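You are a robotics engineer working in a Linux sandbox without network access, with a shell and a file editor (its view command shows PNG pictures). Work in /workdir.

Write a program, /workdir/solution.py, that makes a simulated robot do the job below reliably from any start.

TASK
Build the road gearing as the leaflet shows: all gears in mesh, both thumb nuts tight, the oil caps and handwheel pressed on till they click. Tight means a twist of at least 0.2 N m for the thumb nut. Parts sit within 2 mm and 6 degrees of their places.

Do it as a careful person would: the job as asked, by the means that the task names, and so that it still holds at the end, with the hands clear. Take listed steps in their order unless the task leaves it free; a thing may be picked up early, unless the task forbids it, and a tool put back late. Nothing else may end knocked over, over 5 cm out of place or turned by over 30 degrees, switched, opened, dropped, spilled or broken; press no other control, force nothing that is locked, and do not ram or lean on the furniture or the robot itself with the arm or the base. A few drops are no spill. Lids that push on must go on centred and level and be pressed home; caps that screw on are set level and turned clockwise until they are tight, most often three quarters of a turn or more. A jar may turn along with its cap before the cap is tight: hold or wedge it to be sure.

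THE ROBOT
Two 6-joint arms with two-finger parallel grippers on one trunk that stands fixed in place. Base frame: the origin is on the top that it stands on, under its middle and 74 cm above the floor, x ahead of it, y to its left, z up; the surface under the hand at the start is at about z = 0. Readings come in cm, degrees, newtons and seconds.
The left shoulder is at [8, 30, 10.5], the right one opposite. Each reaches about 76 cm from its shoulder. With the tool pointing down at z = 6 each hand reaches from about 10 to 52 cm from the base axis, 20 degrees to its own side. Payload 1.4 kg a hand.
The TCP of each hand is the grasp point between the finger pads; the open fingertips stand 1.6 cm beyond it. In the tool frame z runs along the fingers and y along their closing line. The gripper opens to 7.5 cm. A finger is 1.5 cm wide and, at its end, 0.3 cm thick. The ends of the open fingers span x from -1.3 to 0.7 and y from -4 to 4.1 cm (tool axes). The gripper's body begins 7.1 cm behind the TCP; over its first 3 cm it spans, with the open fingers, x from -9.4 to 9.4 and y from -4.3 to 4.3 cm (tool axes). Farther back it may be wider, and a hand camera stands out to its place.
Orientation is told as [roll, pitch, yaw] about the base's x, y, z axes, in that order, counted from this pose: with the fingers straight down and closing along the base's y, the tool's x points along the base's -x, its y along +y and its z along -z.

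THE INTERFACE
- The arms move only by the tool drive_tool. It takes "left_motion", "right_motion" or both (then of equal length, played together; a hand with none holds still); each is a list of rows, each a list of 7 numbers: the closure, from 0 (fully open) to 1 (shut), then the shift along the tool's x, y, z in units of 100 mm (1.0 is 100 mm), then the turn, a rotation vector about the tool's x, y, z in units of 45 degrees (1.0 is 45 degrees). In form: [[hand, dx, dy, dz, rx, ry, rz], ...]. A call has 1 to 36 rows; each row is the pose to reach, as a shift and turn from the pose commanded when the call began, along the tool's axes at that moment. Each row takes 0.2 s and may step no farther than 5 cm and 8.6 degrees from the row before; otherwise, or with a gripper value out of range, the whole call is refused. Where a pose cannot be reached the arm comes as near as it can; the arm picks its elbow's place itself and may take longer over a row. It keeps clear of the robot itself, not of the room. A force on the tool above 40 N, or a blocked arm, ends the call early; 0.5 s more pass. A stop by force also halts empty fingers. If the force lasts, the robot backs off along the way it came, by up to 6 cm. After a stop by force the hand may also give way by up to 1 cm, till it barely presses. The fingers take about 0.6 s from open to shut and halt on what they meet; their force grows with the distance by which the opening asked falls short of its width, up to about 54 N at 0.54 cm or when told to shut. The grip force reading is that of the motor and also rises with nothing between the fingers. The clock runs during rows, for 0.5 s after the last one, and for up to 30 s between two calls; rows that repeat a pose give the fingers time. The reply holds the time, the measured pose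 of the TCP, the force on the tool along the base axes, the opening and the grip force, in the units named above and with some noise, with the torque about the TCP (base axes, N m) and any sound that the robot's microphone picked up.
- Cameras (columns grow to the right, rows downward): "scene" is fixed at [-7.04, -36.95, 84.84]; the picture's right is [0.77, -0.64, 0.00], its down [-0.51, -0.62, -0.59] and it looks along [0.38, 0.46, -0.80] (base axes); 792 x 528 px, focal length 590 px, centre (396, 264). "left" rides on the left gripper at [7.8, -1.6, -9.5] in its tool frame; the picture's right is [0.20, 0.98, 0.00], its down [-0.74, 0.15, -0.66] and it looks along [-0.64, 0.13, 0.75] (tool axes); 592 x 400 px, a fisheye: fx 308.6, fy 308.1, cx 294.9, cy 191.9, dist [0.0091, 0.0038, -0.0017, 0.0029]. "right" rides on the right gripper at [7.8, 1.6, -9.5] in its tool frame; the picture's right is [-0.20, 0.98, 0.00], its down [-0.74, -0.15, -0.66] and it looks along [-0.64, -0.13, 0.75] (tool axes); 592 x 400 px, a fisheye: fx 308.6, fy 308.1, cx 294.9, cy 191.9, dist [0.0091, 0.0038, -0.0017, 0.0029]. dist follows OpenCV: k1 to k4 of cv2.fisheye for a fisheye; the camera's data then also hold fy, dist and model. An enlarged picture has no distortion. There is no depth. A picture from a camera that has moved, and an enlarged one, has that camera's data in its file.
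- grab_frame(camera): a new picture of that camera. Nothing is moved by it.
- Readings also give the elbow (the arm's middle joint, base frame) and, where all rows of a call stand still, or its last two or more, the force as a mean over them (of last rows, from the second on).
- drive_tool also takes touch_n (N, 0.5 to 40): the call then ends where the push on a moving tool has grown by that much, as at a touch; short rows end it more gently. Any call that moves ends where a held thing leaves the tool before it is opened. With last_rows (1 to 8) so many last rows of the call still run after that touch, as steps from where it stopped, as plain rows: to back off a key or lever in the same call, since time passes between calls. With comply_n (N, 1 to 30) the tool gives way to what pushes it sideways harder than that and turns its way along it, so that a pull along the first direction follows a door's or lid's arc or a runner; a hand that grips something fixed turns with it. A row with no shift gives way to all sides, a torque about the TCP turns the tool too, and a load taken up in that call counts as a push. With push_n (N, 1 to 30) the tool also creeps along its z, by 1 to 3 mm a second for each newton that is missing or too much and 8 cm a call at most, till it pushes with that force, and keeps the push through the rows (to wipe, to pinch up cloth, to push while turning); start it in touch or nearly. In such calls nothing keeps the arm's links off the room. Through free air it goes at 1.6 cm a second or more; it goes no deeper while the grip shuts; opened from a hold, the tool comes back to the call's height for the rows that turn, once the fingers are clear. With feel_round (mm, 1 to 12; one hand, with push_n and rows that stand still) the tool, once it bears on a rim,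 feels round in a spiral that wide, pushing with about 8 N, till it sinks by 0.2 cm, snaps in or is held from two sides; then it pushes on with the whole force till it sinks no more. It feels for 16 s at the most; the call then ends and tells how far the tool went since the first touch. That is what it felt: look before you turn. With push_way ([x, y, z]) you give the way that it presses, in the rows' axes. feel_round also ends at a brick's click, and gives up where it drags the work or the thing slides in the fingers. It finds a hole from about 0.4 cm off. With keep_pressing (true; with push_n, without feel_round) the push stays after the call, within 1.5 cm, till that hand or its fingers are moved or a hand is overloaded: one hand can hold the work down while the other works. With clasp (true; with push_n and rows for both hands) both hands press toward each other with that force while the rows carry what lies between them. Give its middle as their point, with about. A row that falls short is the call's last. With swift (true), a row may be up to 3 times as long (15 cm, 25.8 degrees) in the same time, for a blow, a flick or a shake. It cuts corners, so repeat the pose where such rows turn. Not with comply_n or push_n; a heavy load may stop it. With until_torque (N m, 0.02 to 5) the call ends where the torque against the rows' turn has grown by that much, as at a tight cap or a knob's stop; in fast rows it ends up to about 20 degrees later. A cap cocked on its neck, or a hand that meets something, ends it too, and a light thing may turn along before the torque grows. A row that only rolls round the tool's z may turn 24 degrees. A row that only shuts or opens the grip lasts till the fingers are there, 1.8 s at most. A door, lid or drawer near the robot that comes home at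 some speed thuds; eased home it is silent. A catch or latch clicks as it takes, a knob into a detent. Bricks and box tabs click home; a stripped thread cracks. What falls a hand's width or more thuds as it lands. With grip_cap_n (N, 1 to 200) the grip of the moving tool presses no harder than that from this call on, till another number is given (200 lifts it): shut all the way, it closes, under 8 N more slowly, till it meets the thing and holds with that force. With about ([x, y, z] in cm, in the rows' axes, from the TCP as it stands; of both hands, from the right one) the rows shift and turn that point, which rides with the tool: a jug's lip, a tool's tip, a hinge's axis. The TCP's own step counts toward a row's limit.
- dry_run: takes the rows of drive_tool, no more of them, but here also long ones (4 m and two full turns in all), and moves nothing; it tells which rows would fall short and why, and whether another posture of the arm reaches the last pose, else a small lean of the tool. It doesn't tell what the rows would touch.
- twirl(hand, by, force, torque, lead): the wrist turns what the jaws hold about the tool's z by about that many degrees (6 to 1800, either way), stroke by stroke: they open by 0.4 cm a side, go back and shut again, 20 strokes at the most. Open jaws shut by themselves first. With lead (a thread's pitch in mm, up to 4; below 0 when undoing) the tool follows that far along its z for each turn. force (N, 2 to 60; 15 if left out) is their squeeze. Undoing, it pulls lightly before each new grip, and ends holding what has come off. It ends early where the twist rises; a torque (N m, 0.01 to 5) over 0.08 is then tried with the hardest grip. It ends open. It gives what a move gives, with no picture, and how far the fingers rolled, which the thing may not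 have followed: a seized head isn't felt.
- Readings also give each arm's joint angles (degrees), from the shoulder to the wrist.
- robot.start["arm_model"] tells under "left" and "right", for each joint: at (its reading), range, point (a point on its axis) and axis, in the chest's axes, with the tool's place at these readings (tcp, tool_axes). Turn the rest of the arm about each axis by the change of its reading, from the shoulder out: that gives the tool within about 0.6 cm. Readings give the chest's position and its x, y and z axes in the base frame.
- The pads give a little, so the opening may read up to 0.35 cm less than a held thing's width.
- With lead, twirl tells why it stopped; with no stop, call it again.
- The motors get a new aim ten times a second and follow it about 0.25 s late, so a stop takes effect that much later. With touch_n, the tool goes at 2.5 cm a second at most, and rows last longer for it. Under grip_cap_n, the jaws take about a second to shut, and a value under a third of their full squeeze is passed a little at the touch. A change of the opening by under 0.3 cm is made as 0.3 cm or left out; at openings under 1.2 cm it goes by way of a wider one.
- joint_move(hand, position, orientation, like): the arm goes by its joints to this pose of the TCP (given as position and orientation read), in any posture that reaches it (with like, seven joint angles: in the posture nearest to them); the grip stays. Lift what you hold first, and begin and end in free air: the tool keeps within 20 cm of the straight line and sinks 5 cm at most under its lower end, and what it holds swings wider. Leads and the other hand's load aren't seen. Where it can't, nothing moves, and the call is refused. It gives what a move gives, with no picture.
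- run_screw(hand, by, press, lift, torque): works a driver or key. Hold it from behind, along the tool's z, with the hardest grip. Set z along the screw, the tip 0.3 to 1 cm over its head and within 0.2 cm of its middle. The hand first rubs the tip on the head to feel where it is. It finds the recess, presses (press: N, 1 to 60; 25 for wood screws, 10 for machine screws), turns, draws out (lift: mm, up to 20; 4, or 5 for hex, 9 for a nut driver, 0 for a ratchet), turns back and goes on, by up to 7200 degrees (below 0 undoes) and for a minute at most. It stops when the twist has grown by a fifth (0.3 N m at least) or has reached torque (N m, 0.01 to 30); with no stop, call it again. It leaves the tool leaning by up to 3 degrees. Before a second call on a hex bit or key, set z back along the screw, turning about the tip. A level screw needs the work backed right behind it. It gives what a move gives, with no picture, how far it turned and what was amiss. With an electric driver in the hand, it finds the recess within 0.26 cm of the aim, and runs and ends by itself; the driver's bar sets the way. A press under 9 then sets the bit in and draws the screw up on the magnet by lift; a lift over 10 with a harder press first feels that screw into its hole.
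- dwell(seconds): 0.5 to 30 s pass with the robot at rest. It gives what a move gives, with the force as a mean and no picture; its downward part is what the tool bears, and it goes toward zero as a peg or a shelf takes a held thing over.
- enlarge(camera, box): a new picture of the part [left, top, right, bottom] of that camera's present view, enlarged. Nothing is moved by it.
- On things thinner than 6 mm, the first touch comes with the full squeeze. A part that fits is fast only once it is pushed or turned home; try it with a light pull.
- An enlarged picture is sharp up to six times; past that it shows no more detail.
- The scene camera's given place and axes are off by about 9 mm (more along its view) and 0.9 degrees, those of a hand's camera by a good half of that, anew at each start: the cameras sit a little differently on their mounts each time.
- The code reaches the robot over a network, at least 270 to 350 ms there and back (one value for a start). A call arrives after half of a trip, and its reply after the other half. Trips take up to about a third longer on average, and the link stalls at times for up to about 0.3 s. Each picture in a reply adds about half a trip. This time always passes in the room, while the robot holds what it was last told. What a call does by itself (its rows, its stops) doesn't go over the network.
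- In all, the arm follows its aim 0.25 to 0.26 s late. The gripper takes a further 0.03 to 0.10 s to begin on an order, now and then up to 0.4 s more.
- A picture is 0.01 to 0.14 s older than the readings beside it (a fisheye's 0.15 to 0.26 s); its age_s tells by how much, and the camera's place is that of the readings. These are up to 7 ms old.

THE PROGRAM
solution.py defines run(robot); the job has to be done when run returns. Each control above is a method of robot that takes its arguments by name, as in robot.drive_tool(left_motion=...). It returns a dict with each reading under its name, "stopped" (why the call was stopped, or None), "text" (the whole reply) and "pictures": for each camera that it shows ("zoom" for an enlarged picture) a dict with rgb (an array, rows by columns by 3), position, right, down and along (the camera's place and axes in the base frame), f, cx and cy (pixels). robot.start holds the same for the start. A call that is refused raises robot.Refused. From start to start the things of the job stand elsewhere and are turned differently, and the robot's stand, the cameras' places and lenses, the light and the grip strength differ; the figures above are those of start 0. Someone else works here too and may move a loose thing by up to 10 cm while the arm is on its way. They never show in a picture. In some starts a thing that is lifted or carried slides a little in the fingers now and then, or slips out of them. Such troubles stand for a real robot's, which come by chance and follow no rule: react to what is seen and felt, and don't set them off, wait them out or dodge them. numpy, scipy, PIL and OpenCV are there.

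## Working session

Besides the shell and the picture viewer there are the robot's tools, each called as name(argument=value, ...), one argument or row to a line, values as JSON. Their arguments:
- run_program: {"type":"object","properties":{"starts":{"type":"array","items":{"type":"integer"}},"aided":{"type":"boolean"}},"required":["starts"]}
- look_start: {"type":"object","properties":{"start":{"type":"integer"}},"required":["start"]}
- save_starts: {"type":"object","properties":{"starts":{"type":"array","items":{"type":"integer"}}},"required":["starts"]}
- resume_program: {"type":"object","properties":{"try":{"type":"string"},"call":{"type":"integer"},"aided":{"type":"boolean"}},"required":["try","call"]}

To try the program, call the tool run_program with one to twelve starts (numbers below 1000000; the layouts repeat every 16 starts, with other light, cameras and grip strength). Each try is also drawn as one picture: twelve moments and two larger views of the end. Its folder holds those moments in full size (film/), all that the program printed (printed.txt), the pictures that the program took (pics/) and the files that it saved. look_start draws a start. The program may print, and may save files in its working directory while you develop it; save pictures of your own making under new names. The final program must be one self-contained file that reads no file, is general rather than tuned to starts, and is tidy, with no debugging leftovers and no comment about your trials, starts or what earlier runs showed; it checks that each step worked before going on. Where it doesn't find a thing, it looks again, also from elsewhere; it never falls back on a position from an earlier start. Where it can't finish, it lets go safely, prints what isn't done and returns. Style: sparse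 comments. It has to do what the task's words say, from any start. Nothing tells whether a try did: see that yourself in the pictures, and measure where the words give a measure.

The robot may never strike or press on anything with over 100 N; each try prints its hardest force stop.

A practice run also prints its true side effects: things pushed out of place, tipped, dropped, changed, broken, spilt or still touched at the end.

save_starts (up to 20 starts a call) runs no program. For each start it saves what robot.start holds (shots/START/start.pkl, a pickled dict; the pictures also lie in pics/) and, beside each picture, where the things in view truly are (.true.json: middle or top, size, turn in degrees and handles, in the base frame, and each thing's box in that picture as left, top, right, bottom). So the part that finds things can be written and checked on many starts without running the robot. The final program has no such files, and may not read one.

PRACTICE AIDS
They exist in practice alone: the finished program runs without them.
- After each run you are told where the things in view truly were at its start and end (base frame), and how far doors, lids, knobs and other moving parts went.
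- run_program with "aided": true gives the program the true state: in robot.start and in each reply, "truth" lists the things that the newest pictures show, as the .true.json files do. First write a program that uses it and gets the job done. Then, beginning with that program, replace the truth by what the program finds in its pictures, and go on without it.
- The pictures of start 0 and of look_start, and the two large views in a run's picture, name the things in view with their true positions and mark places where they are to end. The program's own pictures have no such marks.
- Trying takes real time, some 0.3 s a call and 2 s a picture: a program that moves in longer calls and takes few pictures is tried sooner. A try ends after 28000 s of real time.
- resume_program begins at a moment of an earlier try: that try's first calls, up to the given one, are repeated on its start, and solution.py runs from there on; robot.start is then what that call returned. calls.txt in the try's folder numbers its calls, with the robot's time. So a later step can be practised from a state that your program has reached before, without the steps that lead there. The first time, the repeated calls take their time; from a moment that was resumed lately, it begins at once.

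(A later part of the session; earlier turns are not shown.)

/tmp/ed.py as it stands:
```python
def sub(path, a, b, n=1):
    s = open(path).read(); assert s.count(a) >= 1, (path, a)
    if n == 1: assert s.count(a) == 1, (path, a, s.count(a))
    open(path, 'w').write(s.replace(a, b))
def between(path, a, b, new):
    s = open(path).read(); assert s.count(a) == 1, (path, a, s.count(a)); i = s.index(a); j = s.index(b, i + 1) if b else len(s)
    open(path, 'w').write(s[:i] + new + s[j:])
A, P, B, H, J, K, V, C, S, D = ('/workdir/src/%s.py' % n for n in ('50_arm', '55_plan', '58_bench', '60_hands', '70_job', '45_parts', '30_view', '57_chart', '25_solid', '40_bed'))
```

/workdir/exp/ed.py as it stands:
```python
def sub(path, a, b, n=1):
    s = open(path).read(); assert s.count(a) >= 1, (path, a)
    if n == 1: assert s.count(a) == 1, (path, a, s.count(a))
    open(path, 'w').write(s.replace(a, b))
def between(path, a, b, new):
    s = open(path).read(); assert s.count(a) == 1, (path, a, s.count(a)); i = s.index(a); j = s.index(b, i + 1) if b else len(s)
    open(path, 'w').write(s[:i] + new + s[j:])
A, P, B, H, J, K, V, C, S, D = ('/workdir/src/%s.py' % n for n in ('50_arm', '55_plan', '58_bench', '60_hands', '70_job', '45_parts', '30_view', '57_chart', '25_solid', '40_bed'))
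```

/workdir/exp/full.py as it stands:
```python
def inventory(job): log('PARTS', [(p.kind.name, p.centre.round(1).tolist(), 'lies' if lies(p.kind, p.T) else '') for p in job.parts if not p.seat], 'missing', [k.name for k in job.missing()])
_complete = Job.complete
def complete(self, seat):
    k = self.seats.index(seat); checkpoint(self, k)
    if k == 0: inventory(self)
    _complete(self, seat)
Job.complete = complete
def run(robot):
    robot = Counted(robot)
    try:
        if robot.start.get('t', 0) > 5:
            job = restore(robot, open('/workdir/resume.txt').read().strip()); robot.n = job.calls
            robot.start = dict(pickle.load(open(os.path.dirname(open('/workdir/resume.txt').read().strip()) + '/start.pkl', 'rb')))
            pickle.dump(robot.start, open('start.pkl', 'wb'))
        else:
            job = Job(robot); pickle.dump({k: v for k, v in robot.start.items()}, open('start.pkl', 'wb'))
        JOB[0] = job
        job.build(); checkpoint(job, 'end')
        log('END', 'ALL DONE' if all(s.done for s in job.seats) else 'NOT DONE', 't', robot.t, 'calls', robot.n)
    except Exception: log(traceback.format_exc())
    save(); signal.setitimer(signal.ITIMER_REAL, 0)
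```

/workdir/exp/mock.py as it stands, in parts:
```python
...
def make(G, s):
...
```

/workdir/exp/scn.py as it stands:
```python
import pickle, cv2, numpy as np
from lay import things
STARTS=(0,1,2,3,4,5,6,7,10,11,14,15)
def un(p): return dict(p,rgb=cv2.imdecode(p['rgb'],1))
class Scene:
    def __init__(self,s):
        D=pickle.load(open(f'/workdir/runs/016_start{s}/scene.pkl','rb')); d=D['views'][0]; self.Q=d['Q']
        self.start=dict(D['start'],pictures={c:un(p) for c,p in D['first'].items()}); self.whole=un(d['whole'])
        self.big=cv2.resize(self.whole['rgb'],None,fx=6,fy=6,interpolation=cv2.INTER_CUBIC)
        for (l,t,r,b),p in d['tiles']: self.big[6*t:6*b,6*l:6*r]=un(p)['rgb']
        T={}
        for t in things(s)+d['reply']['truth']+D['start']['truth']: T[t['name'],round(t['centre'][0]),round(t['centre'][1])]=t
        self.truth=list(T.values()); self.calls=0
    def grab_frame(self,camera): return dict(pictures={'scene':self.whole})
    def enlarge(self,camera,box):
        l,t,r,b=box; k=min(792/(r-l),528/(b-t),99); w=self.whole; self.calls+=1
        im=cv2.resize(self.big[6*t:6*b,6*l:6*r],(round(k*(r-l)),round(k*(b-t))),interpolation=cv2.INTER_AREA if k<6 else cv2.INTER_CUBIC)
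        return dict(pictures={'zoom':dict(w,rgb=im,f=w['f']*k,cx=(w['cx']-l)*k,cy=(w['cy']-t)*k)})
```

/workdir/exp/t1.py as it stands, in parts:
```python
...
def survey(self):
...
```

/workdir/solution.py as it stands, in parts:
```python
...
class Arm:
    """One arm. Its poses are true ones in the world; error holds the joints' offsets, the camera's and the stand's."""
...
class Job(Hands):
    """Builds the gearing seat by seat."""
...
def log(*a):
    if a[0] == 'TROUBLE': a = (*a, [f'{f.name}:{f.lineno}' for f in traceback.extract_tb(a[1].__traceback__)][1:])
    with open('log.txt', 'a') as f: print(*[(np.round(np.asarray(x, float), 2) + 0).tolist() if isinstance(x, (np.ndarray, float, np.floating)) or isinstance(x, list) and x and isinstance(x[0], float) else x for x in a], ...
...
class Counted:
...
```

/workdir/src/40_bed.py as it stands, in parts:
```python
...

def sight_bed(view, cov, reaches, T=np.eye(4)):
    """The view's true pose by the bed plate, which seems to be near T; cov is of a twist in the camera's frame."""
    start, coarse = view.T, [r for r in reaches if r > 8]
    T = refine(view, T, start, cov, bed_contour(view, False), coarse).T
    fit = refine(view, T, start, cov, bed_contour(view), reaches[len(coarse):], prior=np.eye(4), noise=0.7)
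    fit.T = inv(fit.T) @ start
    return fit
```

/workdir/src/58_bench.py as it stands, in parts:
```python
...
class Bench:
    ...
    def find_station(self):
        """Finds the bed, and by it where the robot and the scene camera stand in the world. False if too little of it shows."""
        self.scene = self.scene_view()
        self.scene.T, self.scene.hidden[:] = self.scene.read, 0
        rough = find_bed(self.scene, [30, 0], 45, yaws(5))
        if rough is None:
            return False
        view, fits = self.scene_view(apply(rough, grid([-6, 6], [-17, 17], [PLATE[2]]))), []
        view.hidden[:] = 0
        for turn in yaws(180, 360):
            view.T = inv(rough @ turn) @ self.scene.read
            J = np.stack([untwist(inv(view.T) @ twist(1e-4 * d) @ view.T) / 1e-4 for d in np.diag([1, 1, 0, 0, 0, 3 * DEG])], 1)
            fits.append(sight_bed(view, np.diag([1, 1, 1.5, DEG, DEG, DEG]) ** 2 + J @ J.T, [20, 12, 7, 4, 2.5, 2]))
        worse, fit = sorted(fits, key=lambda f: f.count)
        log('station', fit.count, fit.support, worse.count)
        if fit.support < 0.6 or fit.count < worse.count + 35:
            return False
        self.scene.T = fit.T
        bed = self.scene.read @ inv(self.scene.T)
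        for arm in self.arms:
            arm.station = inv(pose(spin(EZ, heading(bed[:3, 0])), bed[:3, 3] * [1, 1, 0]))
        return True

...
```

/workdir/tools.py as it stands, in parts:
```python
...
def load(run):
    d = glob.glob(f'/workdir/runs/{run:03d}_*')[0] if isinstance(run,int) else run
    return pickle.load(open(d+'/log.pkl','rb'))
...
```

```bash
cd /workdir && ./py - <<'EOF'
from ed import *
sub(D, '''def sight_bed(view, cov, reaches, T=np.eye(4)):''', '''def sight_bed(view, cov, reaches, T=np.eye(4), rough=8):''')
sub(D, "[r for r in reaches if r > 8]", "[r for r in reaches if r > rough]")
sub(B, "J @ J.T, [20, 12, 7, 4, 2.5, 2]))", "J @ J.T, [30, 20, 16, 12, 9, 7, 4, 2.5, 2], rough=16))")
EOF
./py exp/st1.py 020_start10 10 020_start0 020_start6 020_start7 0 1 2 3 4 5 6 7 11 14 15 | grep -v ^station | cut -c1-200
```

```text
020_start10 True CHOSEN 1 [yaw -1 at [26.9 10.5 -0.2] sup 0.80 n 301 bush 0.79] [yaw -180 at [26.8  9.5  0. ] sup 0.48 n 179 bush 0.02]
10 True CHOSEN 1 [yaw -1 at [26.9 10.4 -0.2] sup 0.82 n 308 bush 0.79] [yaw -180 at [26.8  9.4  0.1] sup 0.48 n 180 bush -0.01]
020_start0 True CHOSEN 0 [yaw 0 at [24.3  8.9  0.9] sup 0.97 n 365 bush 0.80] [yaw -180 at [24.2  8.8  0.9] sup 0.70 n 263 bush 0.11]
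020_start6 True CHOSEN 0 [yaw -0 at [26.1  0.6  0.3] sup 0.97 n 365 bush 0.80] [yaw 180 at [26.1  0.6  0.4] sup 0.70 n 263 bush -0.11]
020_start7 True CHOSEN 1 [yaw -1 at [25.2  8.4  0.9] sup 0.96 n 361 bush 0.79] [yaw 179 at [25.1  8.3  0.9] sup 0.68 n 256 bush 0.06]
0 True CHOSEN 0 [yaw 0 at [24.3  8.9  0.8] sup 0.97 n 365 bush 0.79] [yaw -180 at [24.3  8.9  0.9] sup 0.70 n 264 bush 0.11]
1 True CHOSEN 1 [yaw -1 at [26.5  9.   1. ] sup 0.99 n 373 bush 0.79] [yaw 179 at [26.5  9.   1. ] sup 0.72 n 271 bush -0.07]
2 True CHOSEN 0 [yaw 0 at [25.2  9.5  1.3] sup 0.97 n 366 bush 0.80] [yaw -180 at [25.2  9.5  1.3] sup 0.70 n 262 bush -0.12]
3 True CHOSEN 0 [yaw 0 at [26.1 12.2  1.9] sup 0.99 n 347 bush 0.80] [yaw -180 at [26.1 12.2  1.9] sup 0.70 n 244 bush -0.06]
4 True CHOSEN 0 [yaw -0 at [25.3 -1.3  1.3] sup 0.97 n 364 bush 0.80] [yaw 180 at [25.3 -1.2  1.4] sup 0.70 n 264 bush -0.08]
5 True CHOSEN 0 [yaw -0 at [25.7  2.2  2.7] sup 0.96 n 361 bush 0.80] [yaw 180 at [25.7  2.2  2.8] sup 0.68 n 257 bush 0.11]
6 True CHOSEN 0 [yaw -0 at [26.1  0.6  0.3] sup 0.97 n 366 bush 0.80] [yaw 180 at [26.1  0.6  0.4] sup 0.70 n 265 bush -0.10]
7 True CHOSEN 1 [yaw -1 at [25.2  8.4  0.8] sup 0.97 n 365 bush 0.80] [yaw 179 at [25.2  8.4  0.9] sup 0.70 n 263 bush 0.06]
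11 True CHOSEN 0 [yaw 0 at [25.  -0.6 -0.2] sup 0.97 n 365 bush 0.80] [yaw -180 at [24.9 -0.6 -0.1] sup 0.70 n 263 bush -0.09]
14 True CHOSEN -1 [yaw 1 at [26.6 -1.  -0.8] sup 0.97 n 365 bush 0.80] [yaw -179 at [26.5 -0.9 -0.7] sup 0.70 n 263 bush -0.10]
15 True CHOSEN 1 [yaw -1 at [24.9 -0.3 -1.2] sup 0.98 n 367 bush 0.80] [yaw 179 at [24.9 -0.3 -1.1] sup 0.71 n 266 bush -0.11]
```

View /workdir/v/a.png

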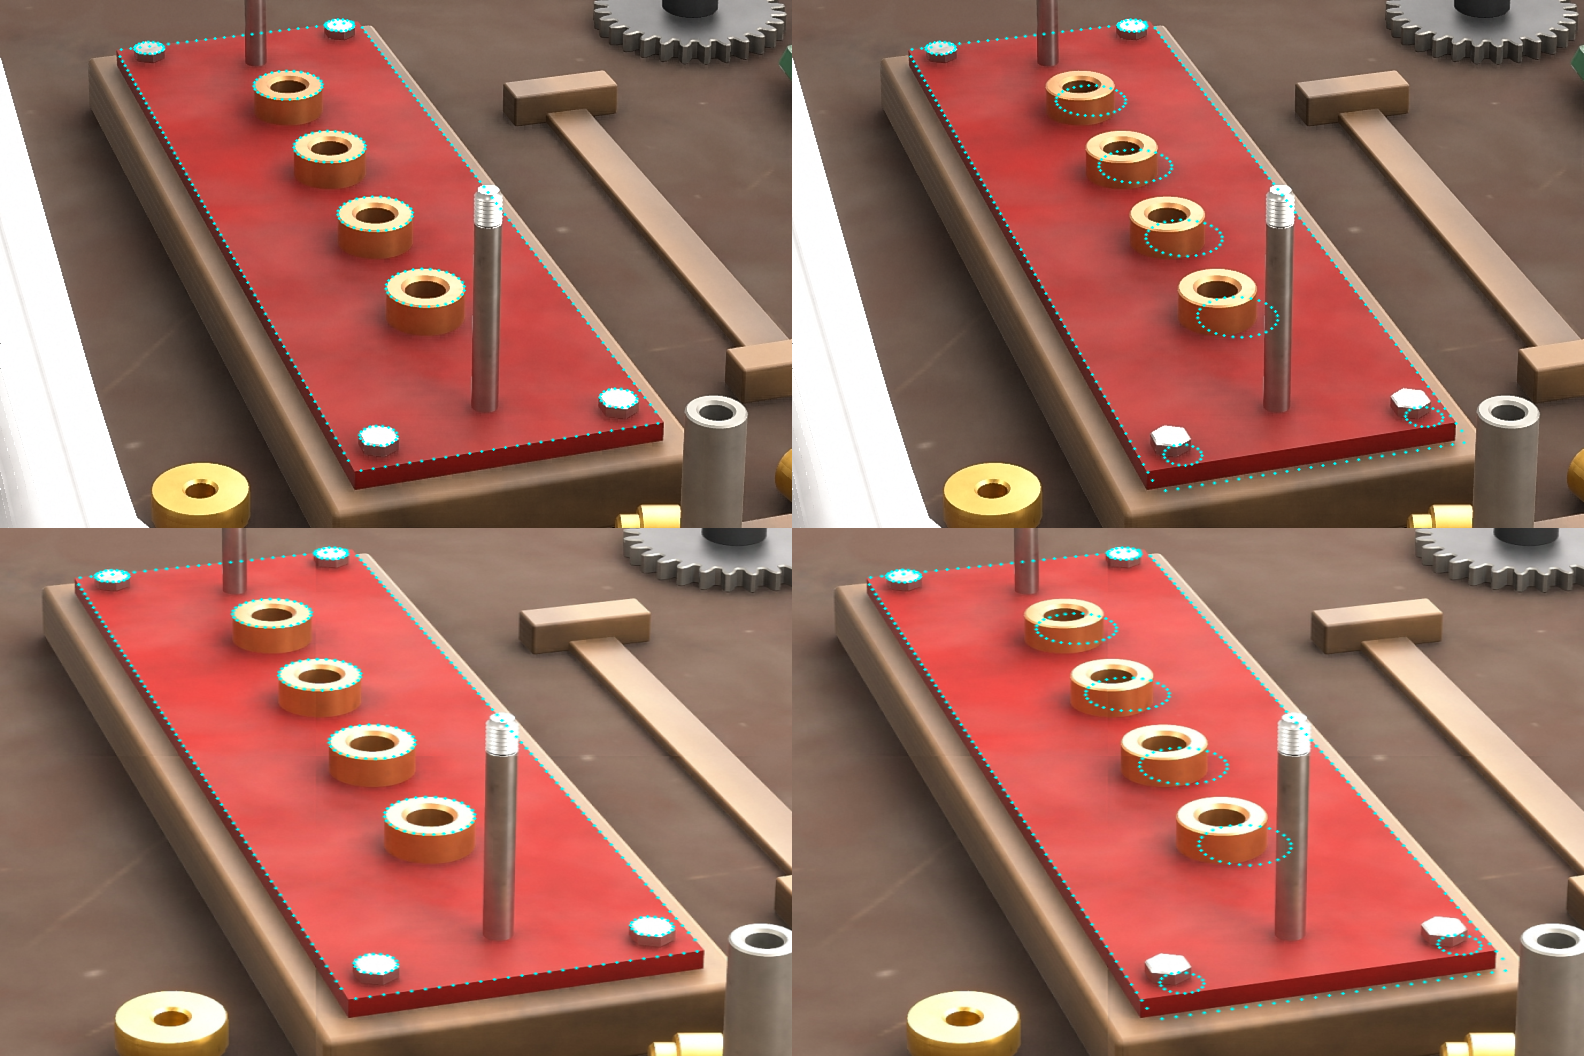

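```bash
cd /workdir && ./py - <<'EOF'
from ed import *
sub(B, '''        worse, fit = sorted(fits, key=lambda f: f.count)
        log('station', fit.count, fit.support, worse.count)
        if fit.support < 0.6 or fit.count < worse.count + 35:
''', '''        fit = max(fits, key=lambda f: f.count)
        log('station', [f.support for f in fits])
        # Taken the wrong way round, the bed matches all but its bushes.
        if fit.support < 0.74:
''')
EOF
./mk exp/full.py; ./py exp/s7.py 10 0 | cut -c1-300; ./py exp/t1.py 3; cat > exp/q2.py <<'EOF'
# real survey code on the mock robot with recorded scene pictures (smoke test)
import sys,os; from mock import make
from scn import Scene
os.chdir('/tmp'); G=globals(); exec(compile(open('/workdir/solution.py').read(),'/workdir/solution.py','exec'),G)
open('log.txt','w').close()
S=int(sys.argv[1]); R=make(G,S); sc=Scene(S); st=pickle.load(open(f'/workdir/shots/{S}/start.pkl','rb'))
g,e=R.grab_frame,R.enlarge
R.grab_frame=lambda camera: sc.grab_frame(camera) if camera=='scene' else g(camera=camera)
R.enlarge=lambda camera,box: sc.enlarge(camera,box) if camera=='scene' else e(camera=camera,box=box)
def localise(self,view): self.sightings.append(1); return True
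Arm.localise=localise; Arm.calibrate=lambda s:None; Arm.sight_fingers=lambda s,v:None
def note(*a): pass
j=Job(Counted(R)); j.survey(); inventory(j); os.system('grep -v "^ " log.txt | cut -c1-300')
EOF
timeout 300 ./py exp/q2.py 7
```

```text
== start 10
station [np.float64(0.8191489361702128), np.float64(0.4787234042553192)]
block 137.44000244140625 [7.53, -25.45] -0.04 0.73 shown 1.0
rest 34.869998931884766 [10.9, 0.32] 0.0
  err [0.09 0.56] ['bearing bridge off [-0.23  0.09  0.5 ] z-axis [ 0.44 -0.05  0.9 ]'] not found [('pinion shaft', array([-14.,  -4.,   4.])), ('tall spacer', array([ 13., -18.,   1.])), ('double gear', array([-15.,   6.,   2.])), ('oil cap', array([-12., -27.,   1.]))] missing ['pinion shaft', 'ta
== start 0
station [np.float64(0.9707446808510638), np.float64(0.7021276595744681)]
block 161.10000610351562 [7.55, -25.44] 0.02 0.76 shown 1.0
rest 2.3499999046325684 [30.91, 22.39] 90.0
  err [0.1  0.24] ['bearing bridge off [-0.05  0.04  0.02] z-axis [0.03 0.   1.  ]'] not found [] missing [] zooms 16 s 6
== start 3 13
relays 1
END ALL DONE t 1363.8 calls 586
station [0.97, 0.7]
block 43.08 [7.43, -25.45] -0.06 0.51 shown 0.26
calibrated left 7 False [0.0, 0.0, 0.0, 0.0, 0.0, 0.0] [0.0, 0.0, 0.0] [0.0, 0.0, 0.0]
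calibrated right 7 False [0.0, 0.0, 0.0, 0.0, 0.0, 0.0] [0.0, 0.0, 0.0] [0.0, 0.0, 0.0]
block 43.28 [7.43, -25.45] -0.06 0.52 shown 0.26
sweep [7.5, -25.75, 0.0] ['pinion shaft', 'stub axle', 'short spacer', 'tall spacer', 'double gear', 'final drive gear', 'pillar', 'bearing bridge', 'thumb nut', 'handwheel', 'oil cap']
sweep [1.25, -40.75, 0.0] ['pinion shaft', 'stub axle', 'short spacer', 'tall spacer', 'double gear', 'final drive gear', 'pillar', 'bearing bridge', 'thumb nut', 'handwheel', 'oil cap']
block 44.3 [17.99, -46.19] 157.91 0.16 shown 0.99
sweep [12.25, -9.5, 0.0] ['pinion shaft', 'stub axle', 'short spacer', 'tall spacer', 'double gear', 'final drive gear', 'pillar', 'bearing bridge', 'thumb nut', 'handwheel', 'oil cap']
sweep [17.25, -29.5, 0.0] ['pinion shaft', 'stub axle', 'short spacer', 'tall spacer', 'double gear', 'final drive gear', 'pillar', 'bearing bridge', 'thumb nut', 'handwheel', 'oil cap']
sweep [6.5, -56.0, 0.0] ['pinion shaft', 'stub axle', 'short spacer', 'tall spacer', 'double gear', 'final drive gear', 'pillar', 'bearing bridge', 'thumb nut', 'handwheel', 'oil cap']
sweep [11.25, 4.0, 0.0] ['pinion shaft', 'stub axle', 'short spacer', 'tall spacer', 'double gear', 'final drive gear', 'pillar', 'bearing bridge', 'thumb nut', 'handwheel', 'oil cap']
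sweep [-17.25, -56.75, 0.0] ['pinion shaft', 'stub axle', 'short spacer', 'tall spacer', 'double gear', 'final drive gear', 'pillar', 'bearing bridge', 'thumb nut', 'handwheel', 'oil cap']
sweep [26.0, -53.25, 0.0] ['pinion shaft', 'stub axle', 'short spacer', 'tall spacer', 'double gear', 'final drive gear', 'pillar', 'bearing bridge', 'thumb nut', 'handwheel', 'oil cap']
sweep [-23.25, 7.75, 0.0] ['pinion shaft', 'stub axle', 'short spacer', 'tall spacer', 'double gear', 'final drive gear', 'pillar', 'bearing bridge', 'thumb nut', 'handwheel', 'oil cap']
sweep [-24.75, -38.5, 0.0] ['pinion shaft', 'stub axle', 'short spacer', 'tall spacer', 'double gear', 'final drive gear', 'pillar', 'bearing bridge', 'thumb nut', 'handwheel', 'oil cap']
block 74.15 [-9.61, -0.44] -146.64 0.16 shown 0.37
sweep [3.0, 18.25, 0.0] ['pinion shaft', 'stub axle', 'short spacer', 'tall spacer', 'double gear', 'final drive gear', 'pillar', 'bearing bridge', 'thumb nut', 'handwheel', 'oil cap']
sweep [-15.25, 35.75, 0.0] ['pinion shaft', 'stub axle', 'short spacer', 'tall spacer', 'double gear', 'final drive gear', 'pillar', 'bearing bridge', 'thumb nut', 'handwheel', 'oil cap']
sweep [33.25, 25.75, 0.0] ['pinion shaft', 'stub axle', 'short spacer', 'tall spacer', 'double gear', 'final drive gear', 'pillar', 'bearing bridge', 'thumb nut', 'handwheel', 'oil cap']
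block 88.8 [-4.22, 32.64] -30.76 0.2 shown 0.57
sweep [7.0, 31.75, 0.0] ['pinion shaft', 'stub axle', 'short spacer', 'tall spacer', 'double gear', 'final drive gear', 'pillar', 'bearing bridge', 'thumb nut', 'handwheel', 'oil cap']
block 42.41 [7.43, -25.45] -0.06 0.51 shown 0.26
sweep [-12.0, 34.5, 0.0] ['pinion shaft', 'stub axle', 'short spacer', 'tall spacer', 'double gear', 'final drive gear', 'pillar', 'bearing bridge', 'thumb nut', 'handwheel', 'oil cap']
sweep [-12.5, 41.5, 0.0] ['pinion shaft', 'stub axle', 'short spacer', 'tall spacer', 'double gear', 'final drive gear', 'pillar', 'bearing bridge', 'thumb nut', 'handwheel', 'oil cap']
sweep [5.5, 30.5, 0.0] ['pinion shaft', 'stub axle', 'short spacer', 'tall spacer', 'double gear', 'final drive gear', 'pillar', 'bearing bridge', 'thumb nut', 'handwheel', 'oil cap']
sweep [-25.25, 26.5, 0.0] ['pinion shaft', 'stub axle', 'short spacer', 'tall spacer', 'double gear', 'final drive gear', 'pillar', 'bearing bridge', 'thumb nut', 'handwheel', 'oil cap']
sweep [19.5, 21.0, 0.0] ['pinion shaft', 'stub axle', 'short spacer', 'tall spacer', 'double gear', 'final drive gear', 'pillar', 'bearing bridge', 'thumb nut', 'handwheel', 'oil cap']
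block 66.24 [-15.35, 36.18] 132.33 0.14 shown 0.58
sweep [11.25, 7.0, 0.0] ['pinion shaft', 'stub axle', 'short spacer', 'tall spacer', 'double gear', 'final drive gear', 'pillar', 'bearing bridge', 'thumb nut', 'handwheel', 'oil cap']
sweep [-25.25, 19.25, 0.0] ['pinion shaft', 'stub axle', 'short spacer', 'tall spacer', 'double gear', 'final drive gear', 'pillar', 'bearing bridge', 'thumb nut', 'handwheel', 'oil cap']
sweep [-1.0, -20.5, 0.0] ['pinion shaft', 'stub axle', 'short spacer', 'tall spacer', 'double gear', 'final drive gear', 'pillar', 'bearing bridge', 'thumb nut', 'handwheel', 'oil cap']
sweep [11.75, -5.5, 0.0] ['pinion shaft', 'stub axle', 'short spacer', 'tall spacer', 'double gear', 'final drive gear', 'pillar', 'bearing bridge', 'thumb nut', 'handwheel', 'oil cap']
sweep [12.0, -30.75, 0.0] ['pinion shaft', 'stub axle', 'short spacer', 'tall spacer', 'double gear', 'final drive gear', 'pillar', 'bearing bridge', 'thumb nut', 'handwheel', 'oil cap']
sweep [-10.25, -41.75, 0.0] ['pinion shaft', 'stub axle', 'short spacer', 'tall spacer', 'double gear', 'final drive gear', 'pillar', 'bearing bridge', 'thumb nut', 'handwheel', 'oil cap']
block 53.72 [-12.8, -0.84] -96.39 0.21 shown 0.6
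sweep [-22.5, -52.25, 0.0] ['pinion shaft', 'stub axle', 'short spacer', 'tall spacer', 'double gear', 'final drive gear', 'pillar', 'bearing bridge', 'thumb nut', 'handwheel', 'oil cap']
sweep [-24.75, -41.75, 0.0] ['pinion shaft', 'stub axle', 'short spacer', 'tall spacer', 'double gear', 'final drive gear', 'pillar', 'bearing bridge', 'thumb nut', 'handwheel', 'oil cap']
block 148.16 [22.84, -57.03] -38.52 0.02 shown 1.0
sweep [30.75, -50.5, 0.0] ['pinion shaft', 'stub axle', 'short spacer', 'tall spacer', 'double gear', 'final drive gear', 'pillar', 'bearing bridge', 'thumb nut', 'handwheel', 'oil cap']
block 44.39 [7.43, -25.45] -0.06 0.52 shown 0.26
sweep [23.0, -56.5, 0.0] ['pinion shaft', 'stub axle', 'short spacer', 'tall spacer', 'double gear', 'final drive gear', 'pillar', 'bearing bridge', 'thumb nut', 'handwheel', 'oil cap']
sweep [8.75, -38.25, 0.0] ['pinion shaft', 'stub axle', 'short spacer', 'tall spacer', 'double gear', 'final drive gear', 'pillar', 'bearing bridge', 'thumb nut', 'handwheel', 'oil cap']
sweep [33.5, -48.0, 0.0] ['pinion shaft', 'stub axle', 'short spacer', 'tall spacer', 'double gear', 'final drive gear', 'pillar', 'bearing bridge', 'thumb nut', 'handwheel', 'oil cap']
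sweep [3.5, -55.25, 0.0] ['pinion shaft', 'stub axle', 'short spacer', 'tall spacer', 'double gear', 'final drive gear', 'pillar', 'bearing bridge', 'thumb nut', 'handwheel', 'oil cap']
sweep [13.25, -24.5, 0.0] ['pinion shaft', 'stub axle', 'short spacer', 'tall spacer', 'double gear', 'final drive gear', 'pillar', 'bearing bridge', 'thumb nut', 'handwheel', 'oil cap']
sweep [-8.75, -28.25, 0.0] ['pinion shaft', 'stub axle', 'short spacer', 'tall spacer', 'double gear', 'final drive gear', 'pillar', 'bearing bridge', 'thumb nut', 'handwheel', 'oil cap']
block 40.34 [-11.52, 8.5] -112.24 0.12 shown 0.48
sweep [11.5, -9.5, 0.0] ['pinion shaft', 'stub axle', 'short spacer', 'tall spacer', 'double gear', 'final drive gear', 'pillar', 'bearing bridge', 'thumb nut', 'handwheel', 'oil cap']
sweep [-24.75, -34.5, 0.0] ['pinion shaft', 'stub axle', 'short spacer', 'tall spacer', 'double gear', 'final drive gear', 'pillar', 'bearing bridge', 'thumb nut', 'handwheel', 'oil cap']
block 96.17 [-10.52, 5.64] -136.93 0.26 shown 0.43
sweep [-19.75, -55.0, 0.0] ['pinion shaft', 'stub axle', 'short spacer', 'tall spacer', 'double gear', 'final drive gear', 'pillar', 'bearing bridge', 'thumb nut', 'handwheel', 'oil cap']
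sweep [11.25, -3.25, 0.0] ['pinion shaft', 'stub axle', 'short spacer', 'tall spacer', 'double gear', 'final drive gear', 'pillar', 'bearing bridge', 'thumb nut', 'handwheel', 'oil cap']
block 99.13 [-2.36, 33.01] 91.19 0.19 shown 0.62
sweep [33.5, 26.0, 0.0] ['pinion shaft', 'stub axle', 'short spacer', 'tall spacer', 'double gear', 'final drive gear', 'pillar', 'bearing bridge', 'thumb nut', 'handwheel', 'oil cap']
block 88.95 [-5.05, 32.2] -21.09 0.19 shown 0.57
sweep [-24.0, 10.75, 0.0] ['pinion shaft', 'stub axle', 'short spacer', 'tall spacer', 'double gear', 'final drive gear', 'pillar', 'bearing bridge', 'thumb nut', 'handwheel', 'oil cap']
block 160.99 [5.47, 30.93] -159.04 0.07 shown 0.88
sweep [-15.5, 39.25, 0.0] ['pinion shaft', 'stub axle', 'short spacer', 'tall spacer', 'double gear', 'final drive gear', 'pillar', 'bearing bridge', 'thumb nut', 'handwheel', 'oil cap']
sweep [6.25, 10.0, 0.0] ['pinion shaft', 'stub axle', 'short spacer', 'tall spacer', 'double gear', 'final drive gear', 'pillar', 'bearing bridge', 'thumb nut', 'handwheel', 'oil cap']
block 42.41 [7.43, -25.45] -0.06 0.51 shown 0.26
sweep [0.25, -21.5, 0.0] ['pinion shaft', 'stub axle', 'short spacer', 'tall spacer', 'double gear', 'final drive gear', 'pillar', 'bearing bridge', 'thumb nut', 'handwheel', 'oil cap']
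sweep [-22.25, 1.0, 0.0] ['pinion shaft', 'stub axle', 'short spacer', 'tall spacer', 'double gear', 'final drive gear', 'pillar', 'bearing bridge', 'thumb nut', 'handwheel', 'oil cap']
block 162.27 [3.52, 31.94] 28.71 0.07 shown 0.84
sweep [11.25, 1.5, 0.0] ['pinion shaft', 'stub axle', 'short spacer', 'tall spacer', 'double gear', 'final drive gear', 'pillar', 'bearing bridge', 'thumb nut', 'handwheel', 'oil cap']
sweep [14.0, -29.25, 0.0] ['pinion shaft', 'stub axle', 'short spacer', 'tall spacer', 'double gear', 'final drive gear', 'pillar', 'bearing bridge', 'thumb nut', 'handwheel', 'oil cap']
sweep [-14.25, 35.25, 0.0] ['pinion shaft', 'stub axle', 'short spacer', 'tall spacer', 'double gear', 'final drive gear', 'pillar', 'bearing bridge', 'thumb nut', 'handwheel', 'oil cap']
sweep [19.5, 21.0, 0.0] ['pinion shaft', 'stub axle', 'short spacer', 'tall spacer', 'double gear', 'final drive gear', 'pillar', 'bearing bridge', 'thumb nut', 'handwheel', 'oil cap']
block 72.44 [-17.67, 36.44] -19.71 0.14 shown 0.52
sweep [-6.0, -40.25, 0.0] ['pinion shaft', 'stub axle', 'short spacer', 'tall spacer', 'double gear', 'final drive gear', 'pillar', 'bearing bridge', 'thumb nut', 'handwheel', 'oil cap']
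sweep [5.5, 30.75, 0.0] ['pinion shaft', 'stub axle', 'short spacer', 'tall spacer', 'double gear', 'final drive gear', 'pillar', 'bearing bridge', 'thumb nut', 'handwheel', 'oil cap']
sweep [-15.0, 42.25, 0.0] ['pinion shaft', 'stub axle', 'short spacer', 'tall spacer', 'double gear', 'final drive gear', 'pillar', 'bearing bridge', 'thumb nut', 'handwheel', 'oil cap']
sweep [-19.25, -53.5, 0.0] ['pinion shaft', 'stub axle', 'short spacer', 'tall spacer', 'double gear', 'final drive gear', 'pillar', 'bearing bridge', 'thumb nut', 'handwheel', 'oil cap']
sweep [-24.75, 28.0, 0.0] ['pinion shaft', 'stub axle', 'short spacer', 'tall spacer', 'double gear', 'final drive gear', 'pillar', 'bearing bridge', 'thumb nut', 'handwheel', 'oil cap']
sweep [-24.75, -40.0, 0.0] ['pinion shaft', 'stub axle', 'short spacer', 'tall spacer', 'double gear', 'final drive gear', 'pillar', 'bearing bridge', 'thumb nut', 'handwheel', 'oil cap']
block 175.81 [12.42, -57.41] -26.1 0.02 shown 0.99
sweep [6.75, -46.75, 0.0] ['pinion shaft', 'stub axle', 'short spacer', 'tall spacer', 'double gear', 'final drive gear', 'pillar', 'bearing bridge', 'thumb nut', 'handwheel', 'oil cap']
sweep [6.25, -9.5, 0.0] ['pinion shaft', 'stub axle', 'short spacer', 'tall spacer', 'double gear', 'final drive gear', 'pillar', 'bearing bridge', 'thumb nut', 'handwheel', 'oil cap']
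PARTS [] missing ['pinion shaft', 'stub axle', 'short spacer', 'tall spacer', 'double gear', 'final drive gear', 'pillar', 'bearing bridge', 'thumb nut', 'handwheel', 'oil cap']
```

```bash
cd /workdir && ls && wc -l src/*.py && cat mk && cat exp/full.py && cat resume.txt 2>/dev/null
```

```text
__pycache__
bak
dev.py
dev0.py
exp
lg
mk
pics
py
runs
shots
show
solution.py
src
start0
tools.py
v
   126 src/10_math.py
    43 src/20_kin.py
    96 src/25_solid.py
   204 src/30_view.py
    52 src/40_bed.py
   225 src/45_parts.py
   270 src/50_arm.py
   193 src/55_plan.py
    66 src/57_chart.py
   280 src/58_bench.py
   563 src/60_hands.py
   333 src/70_job.py
    48 src/base0.py
    62 src/cam.py
    56 src/kin0.py
  2617 total
#!/bin/bash
cd /workdir; cat src/[0-9]*.py exp/devlib.py "$@" > solution.py; python3 -m py_compile solution.py
def inventory(job): log('PARTS', [(p.kind.name, p.centre.round(1).tolist(), 'lies' if lies(p.kind, p.T) else '') for p in job.parts if not p.seat], 'missing', [k.name for k in job.missing()])
_complete = Job.complete
def complete(self, seat):
    k = self.seats.index(seat); checkpoint(self, k)
    if k == 0: inventory(self)
    _complete(self, seat)
Job.complete = complete
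def run(robot):
    robot = Counted(robot)
    try:
        if robot.start.get('t', 0) > 5:
            job = restore(robot, open('/workdir/resume.txt').read().strip()); robot.n = job.calls
            robot.start = dict(pickle.load(open(os.path.dirname(open('/workdir/resume.txt').read().strip()) + '/start.pkl', 'rb')))
            pickle.dump(robot.start, open('start.pkl', 'wb'))
        else:
            job = Job(robot); pickle.dump({k: v for k, v in robot.start.items()}, open('start.pkl', 'wb'))
        JOB[0] = job
        job.build(); checkpoint(job, 'end')
        log('END', 'ALL DONE' if all(s.done for s in job.seats) else 'NOT DONE', 't', robot.t, 'calls', robot.n)
    except Exception: log(traceback.format_exc())
    save(); signal.setitimer(signal.ITIMER_REAL, 0)
```

```bash
cd /workdir && ./mk exp/full.py && echo ok
```

```text
ok
```

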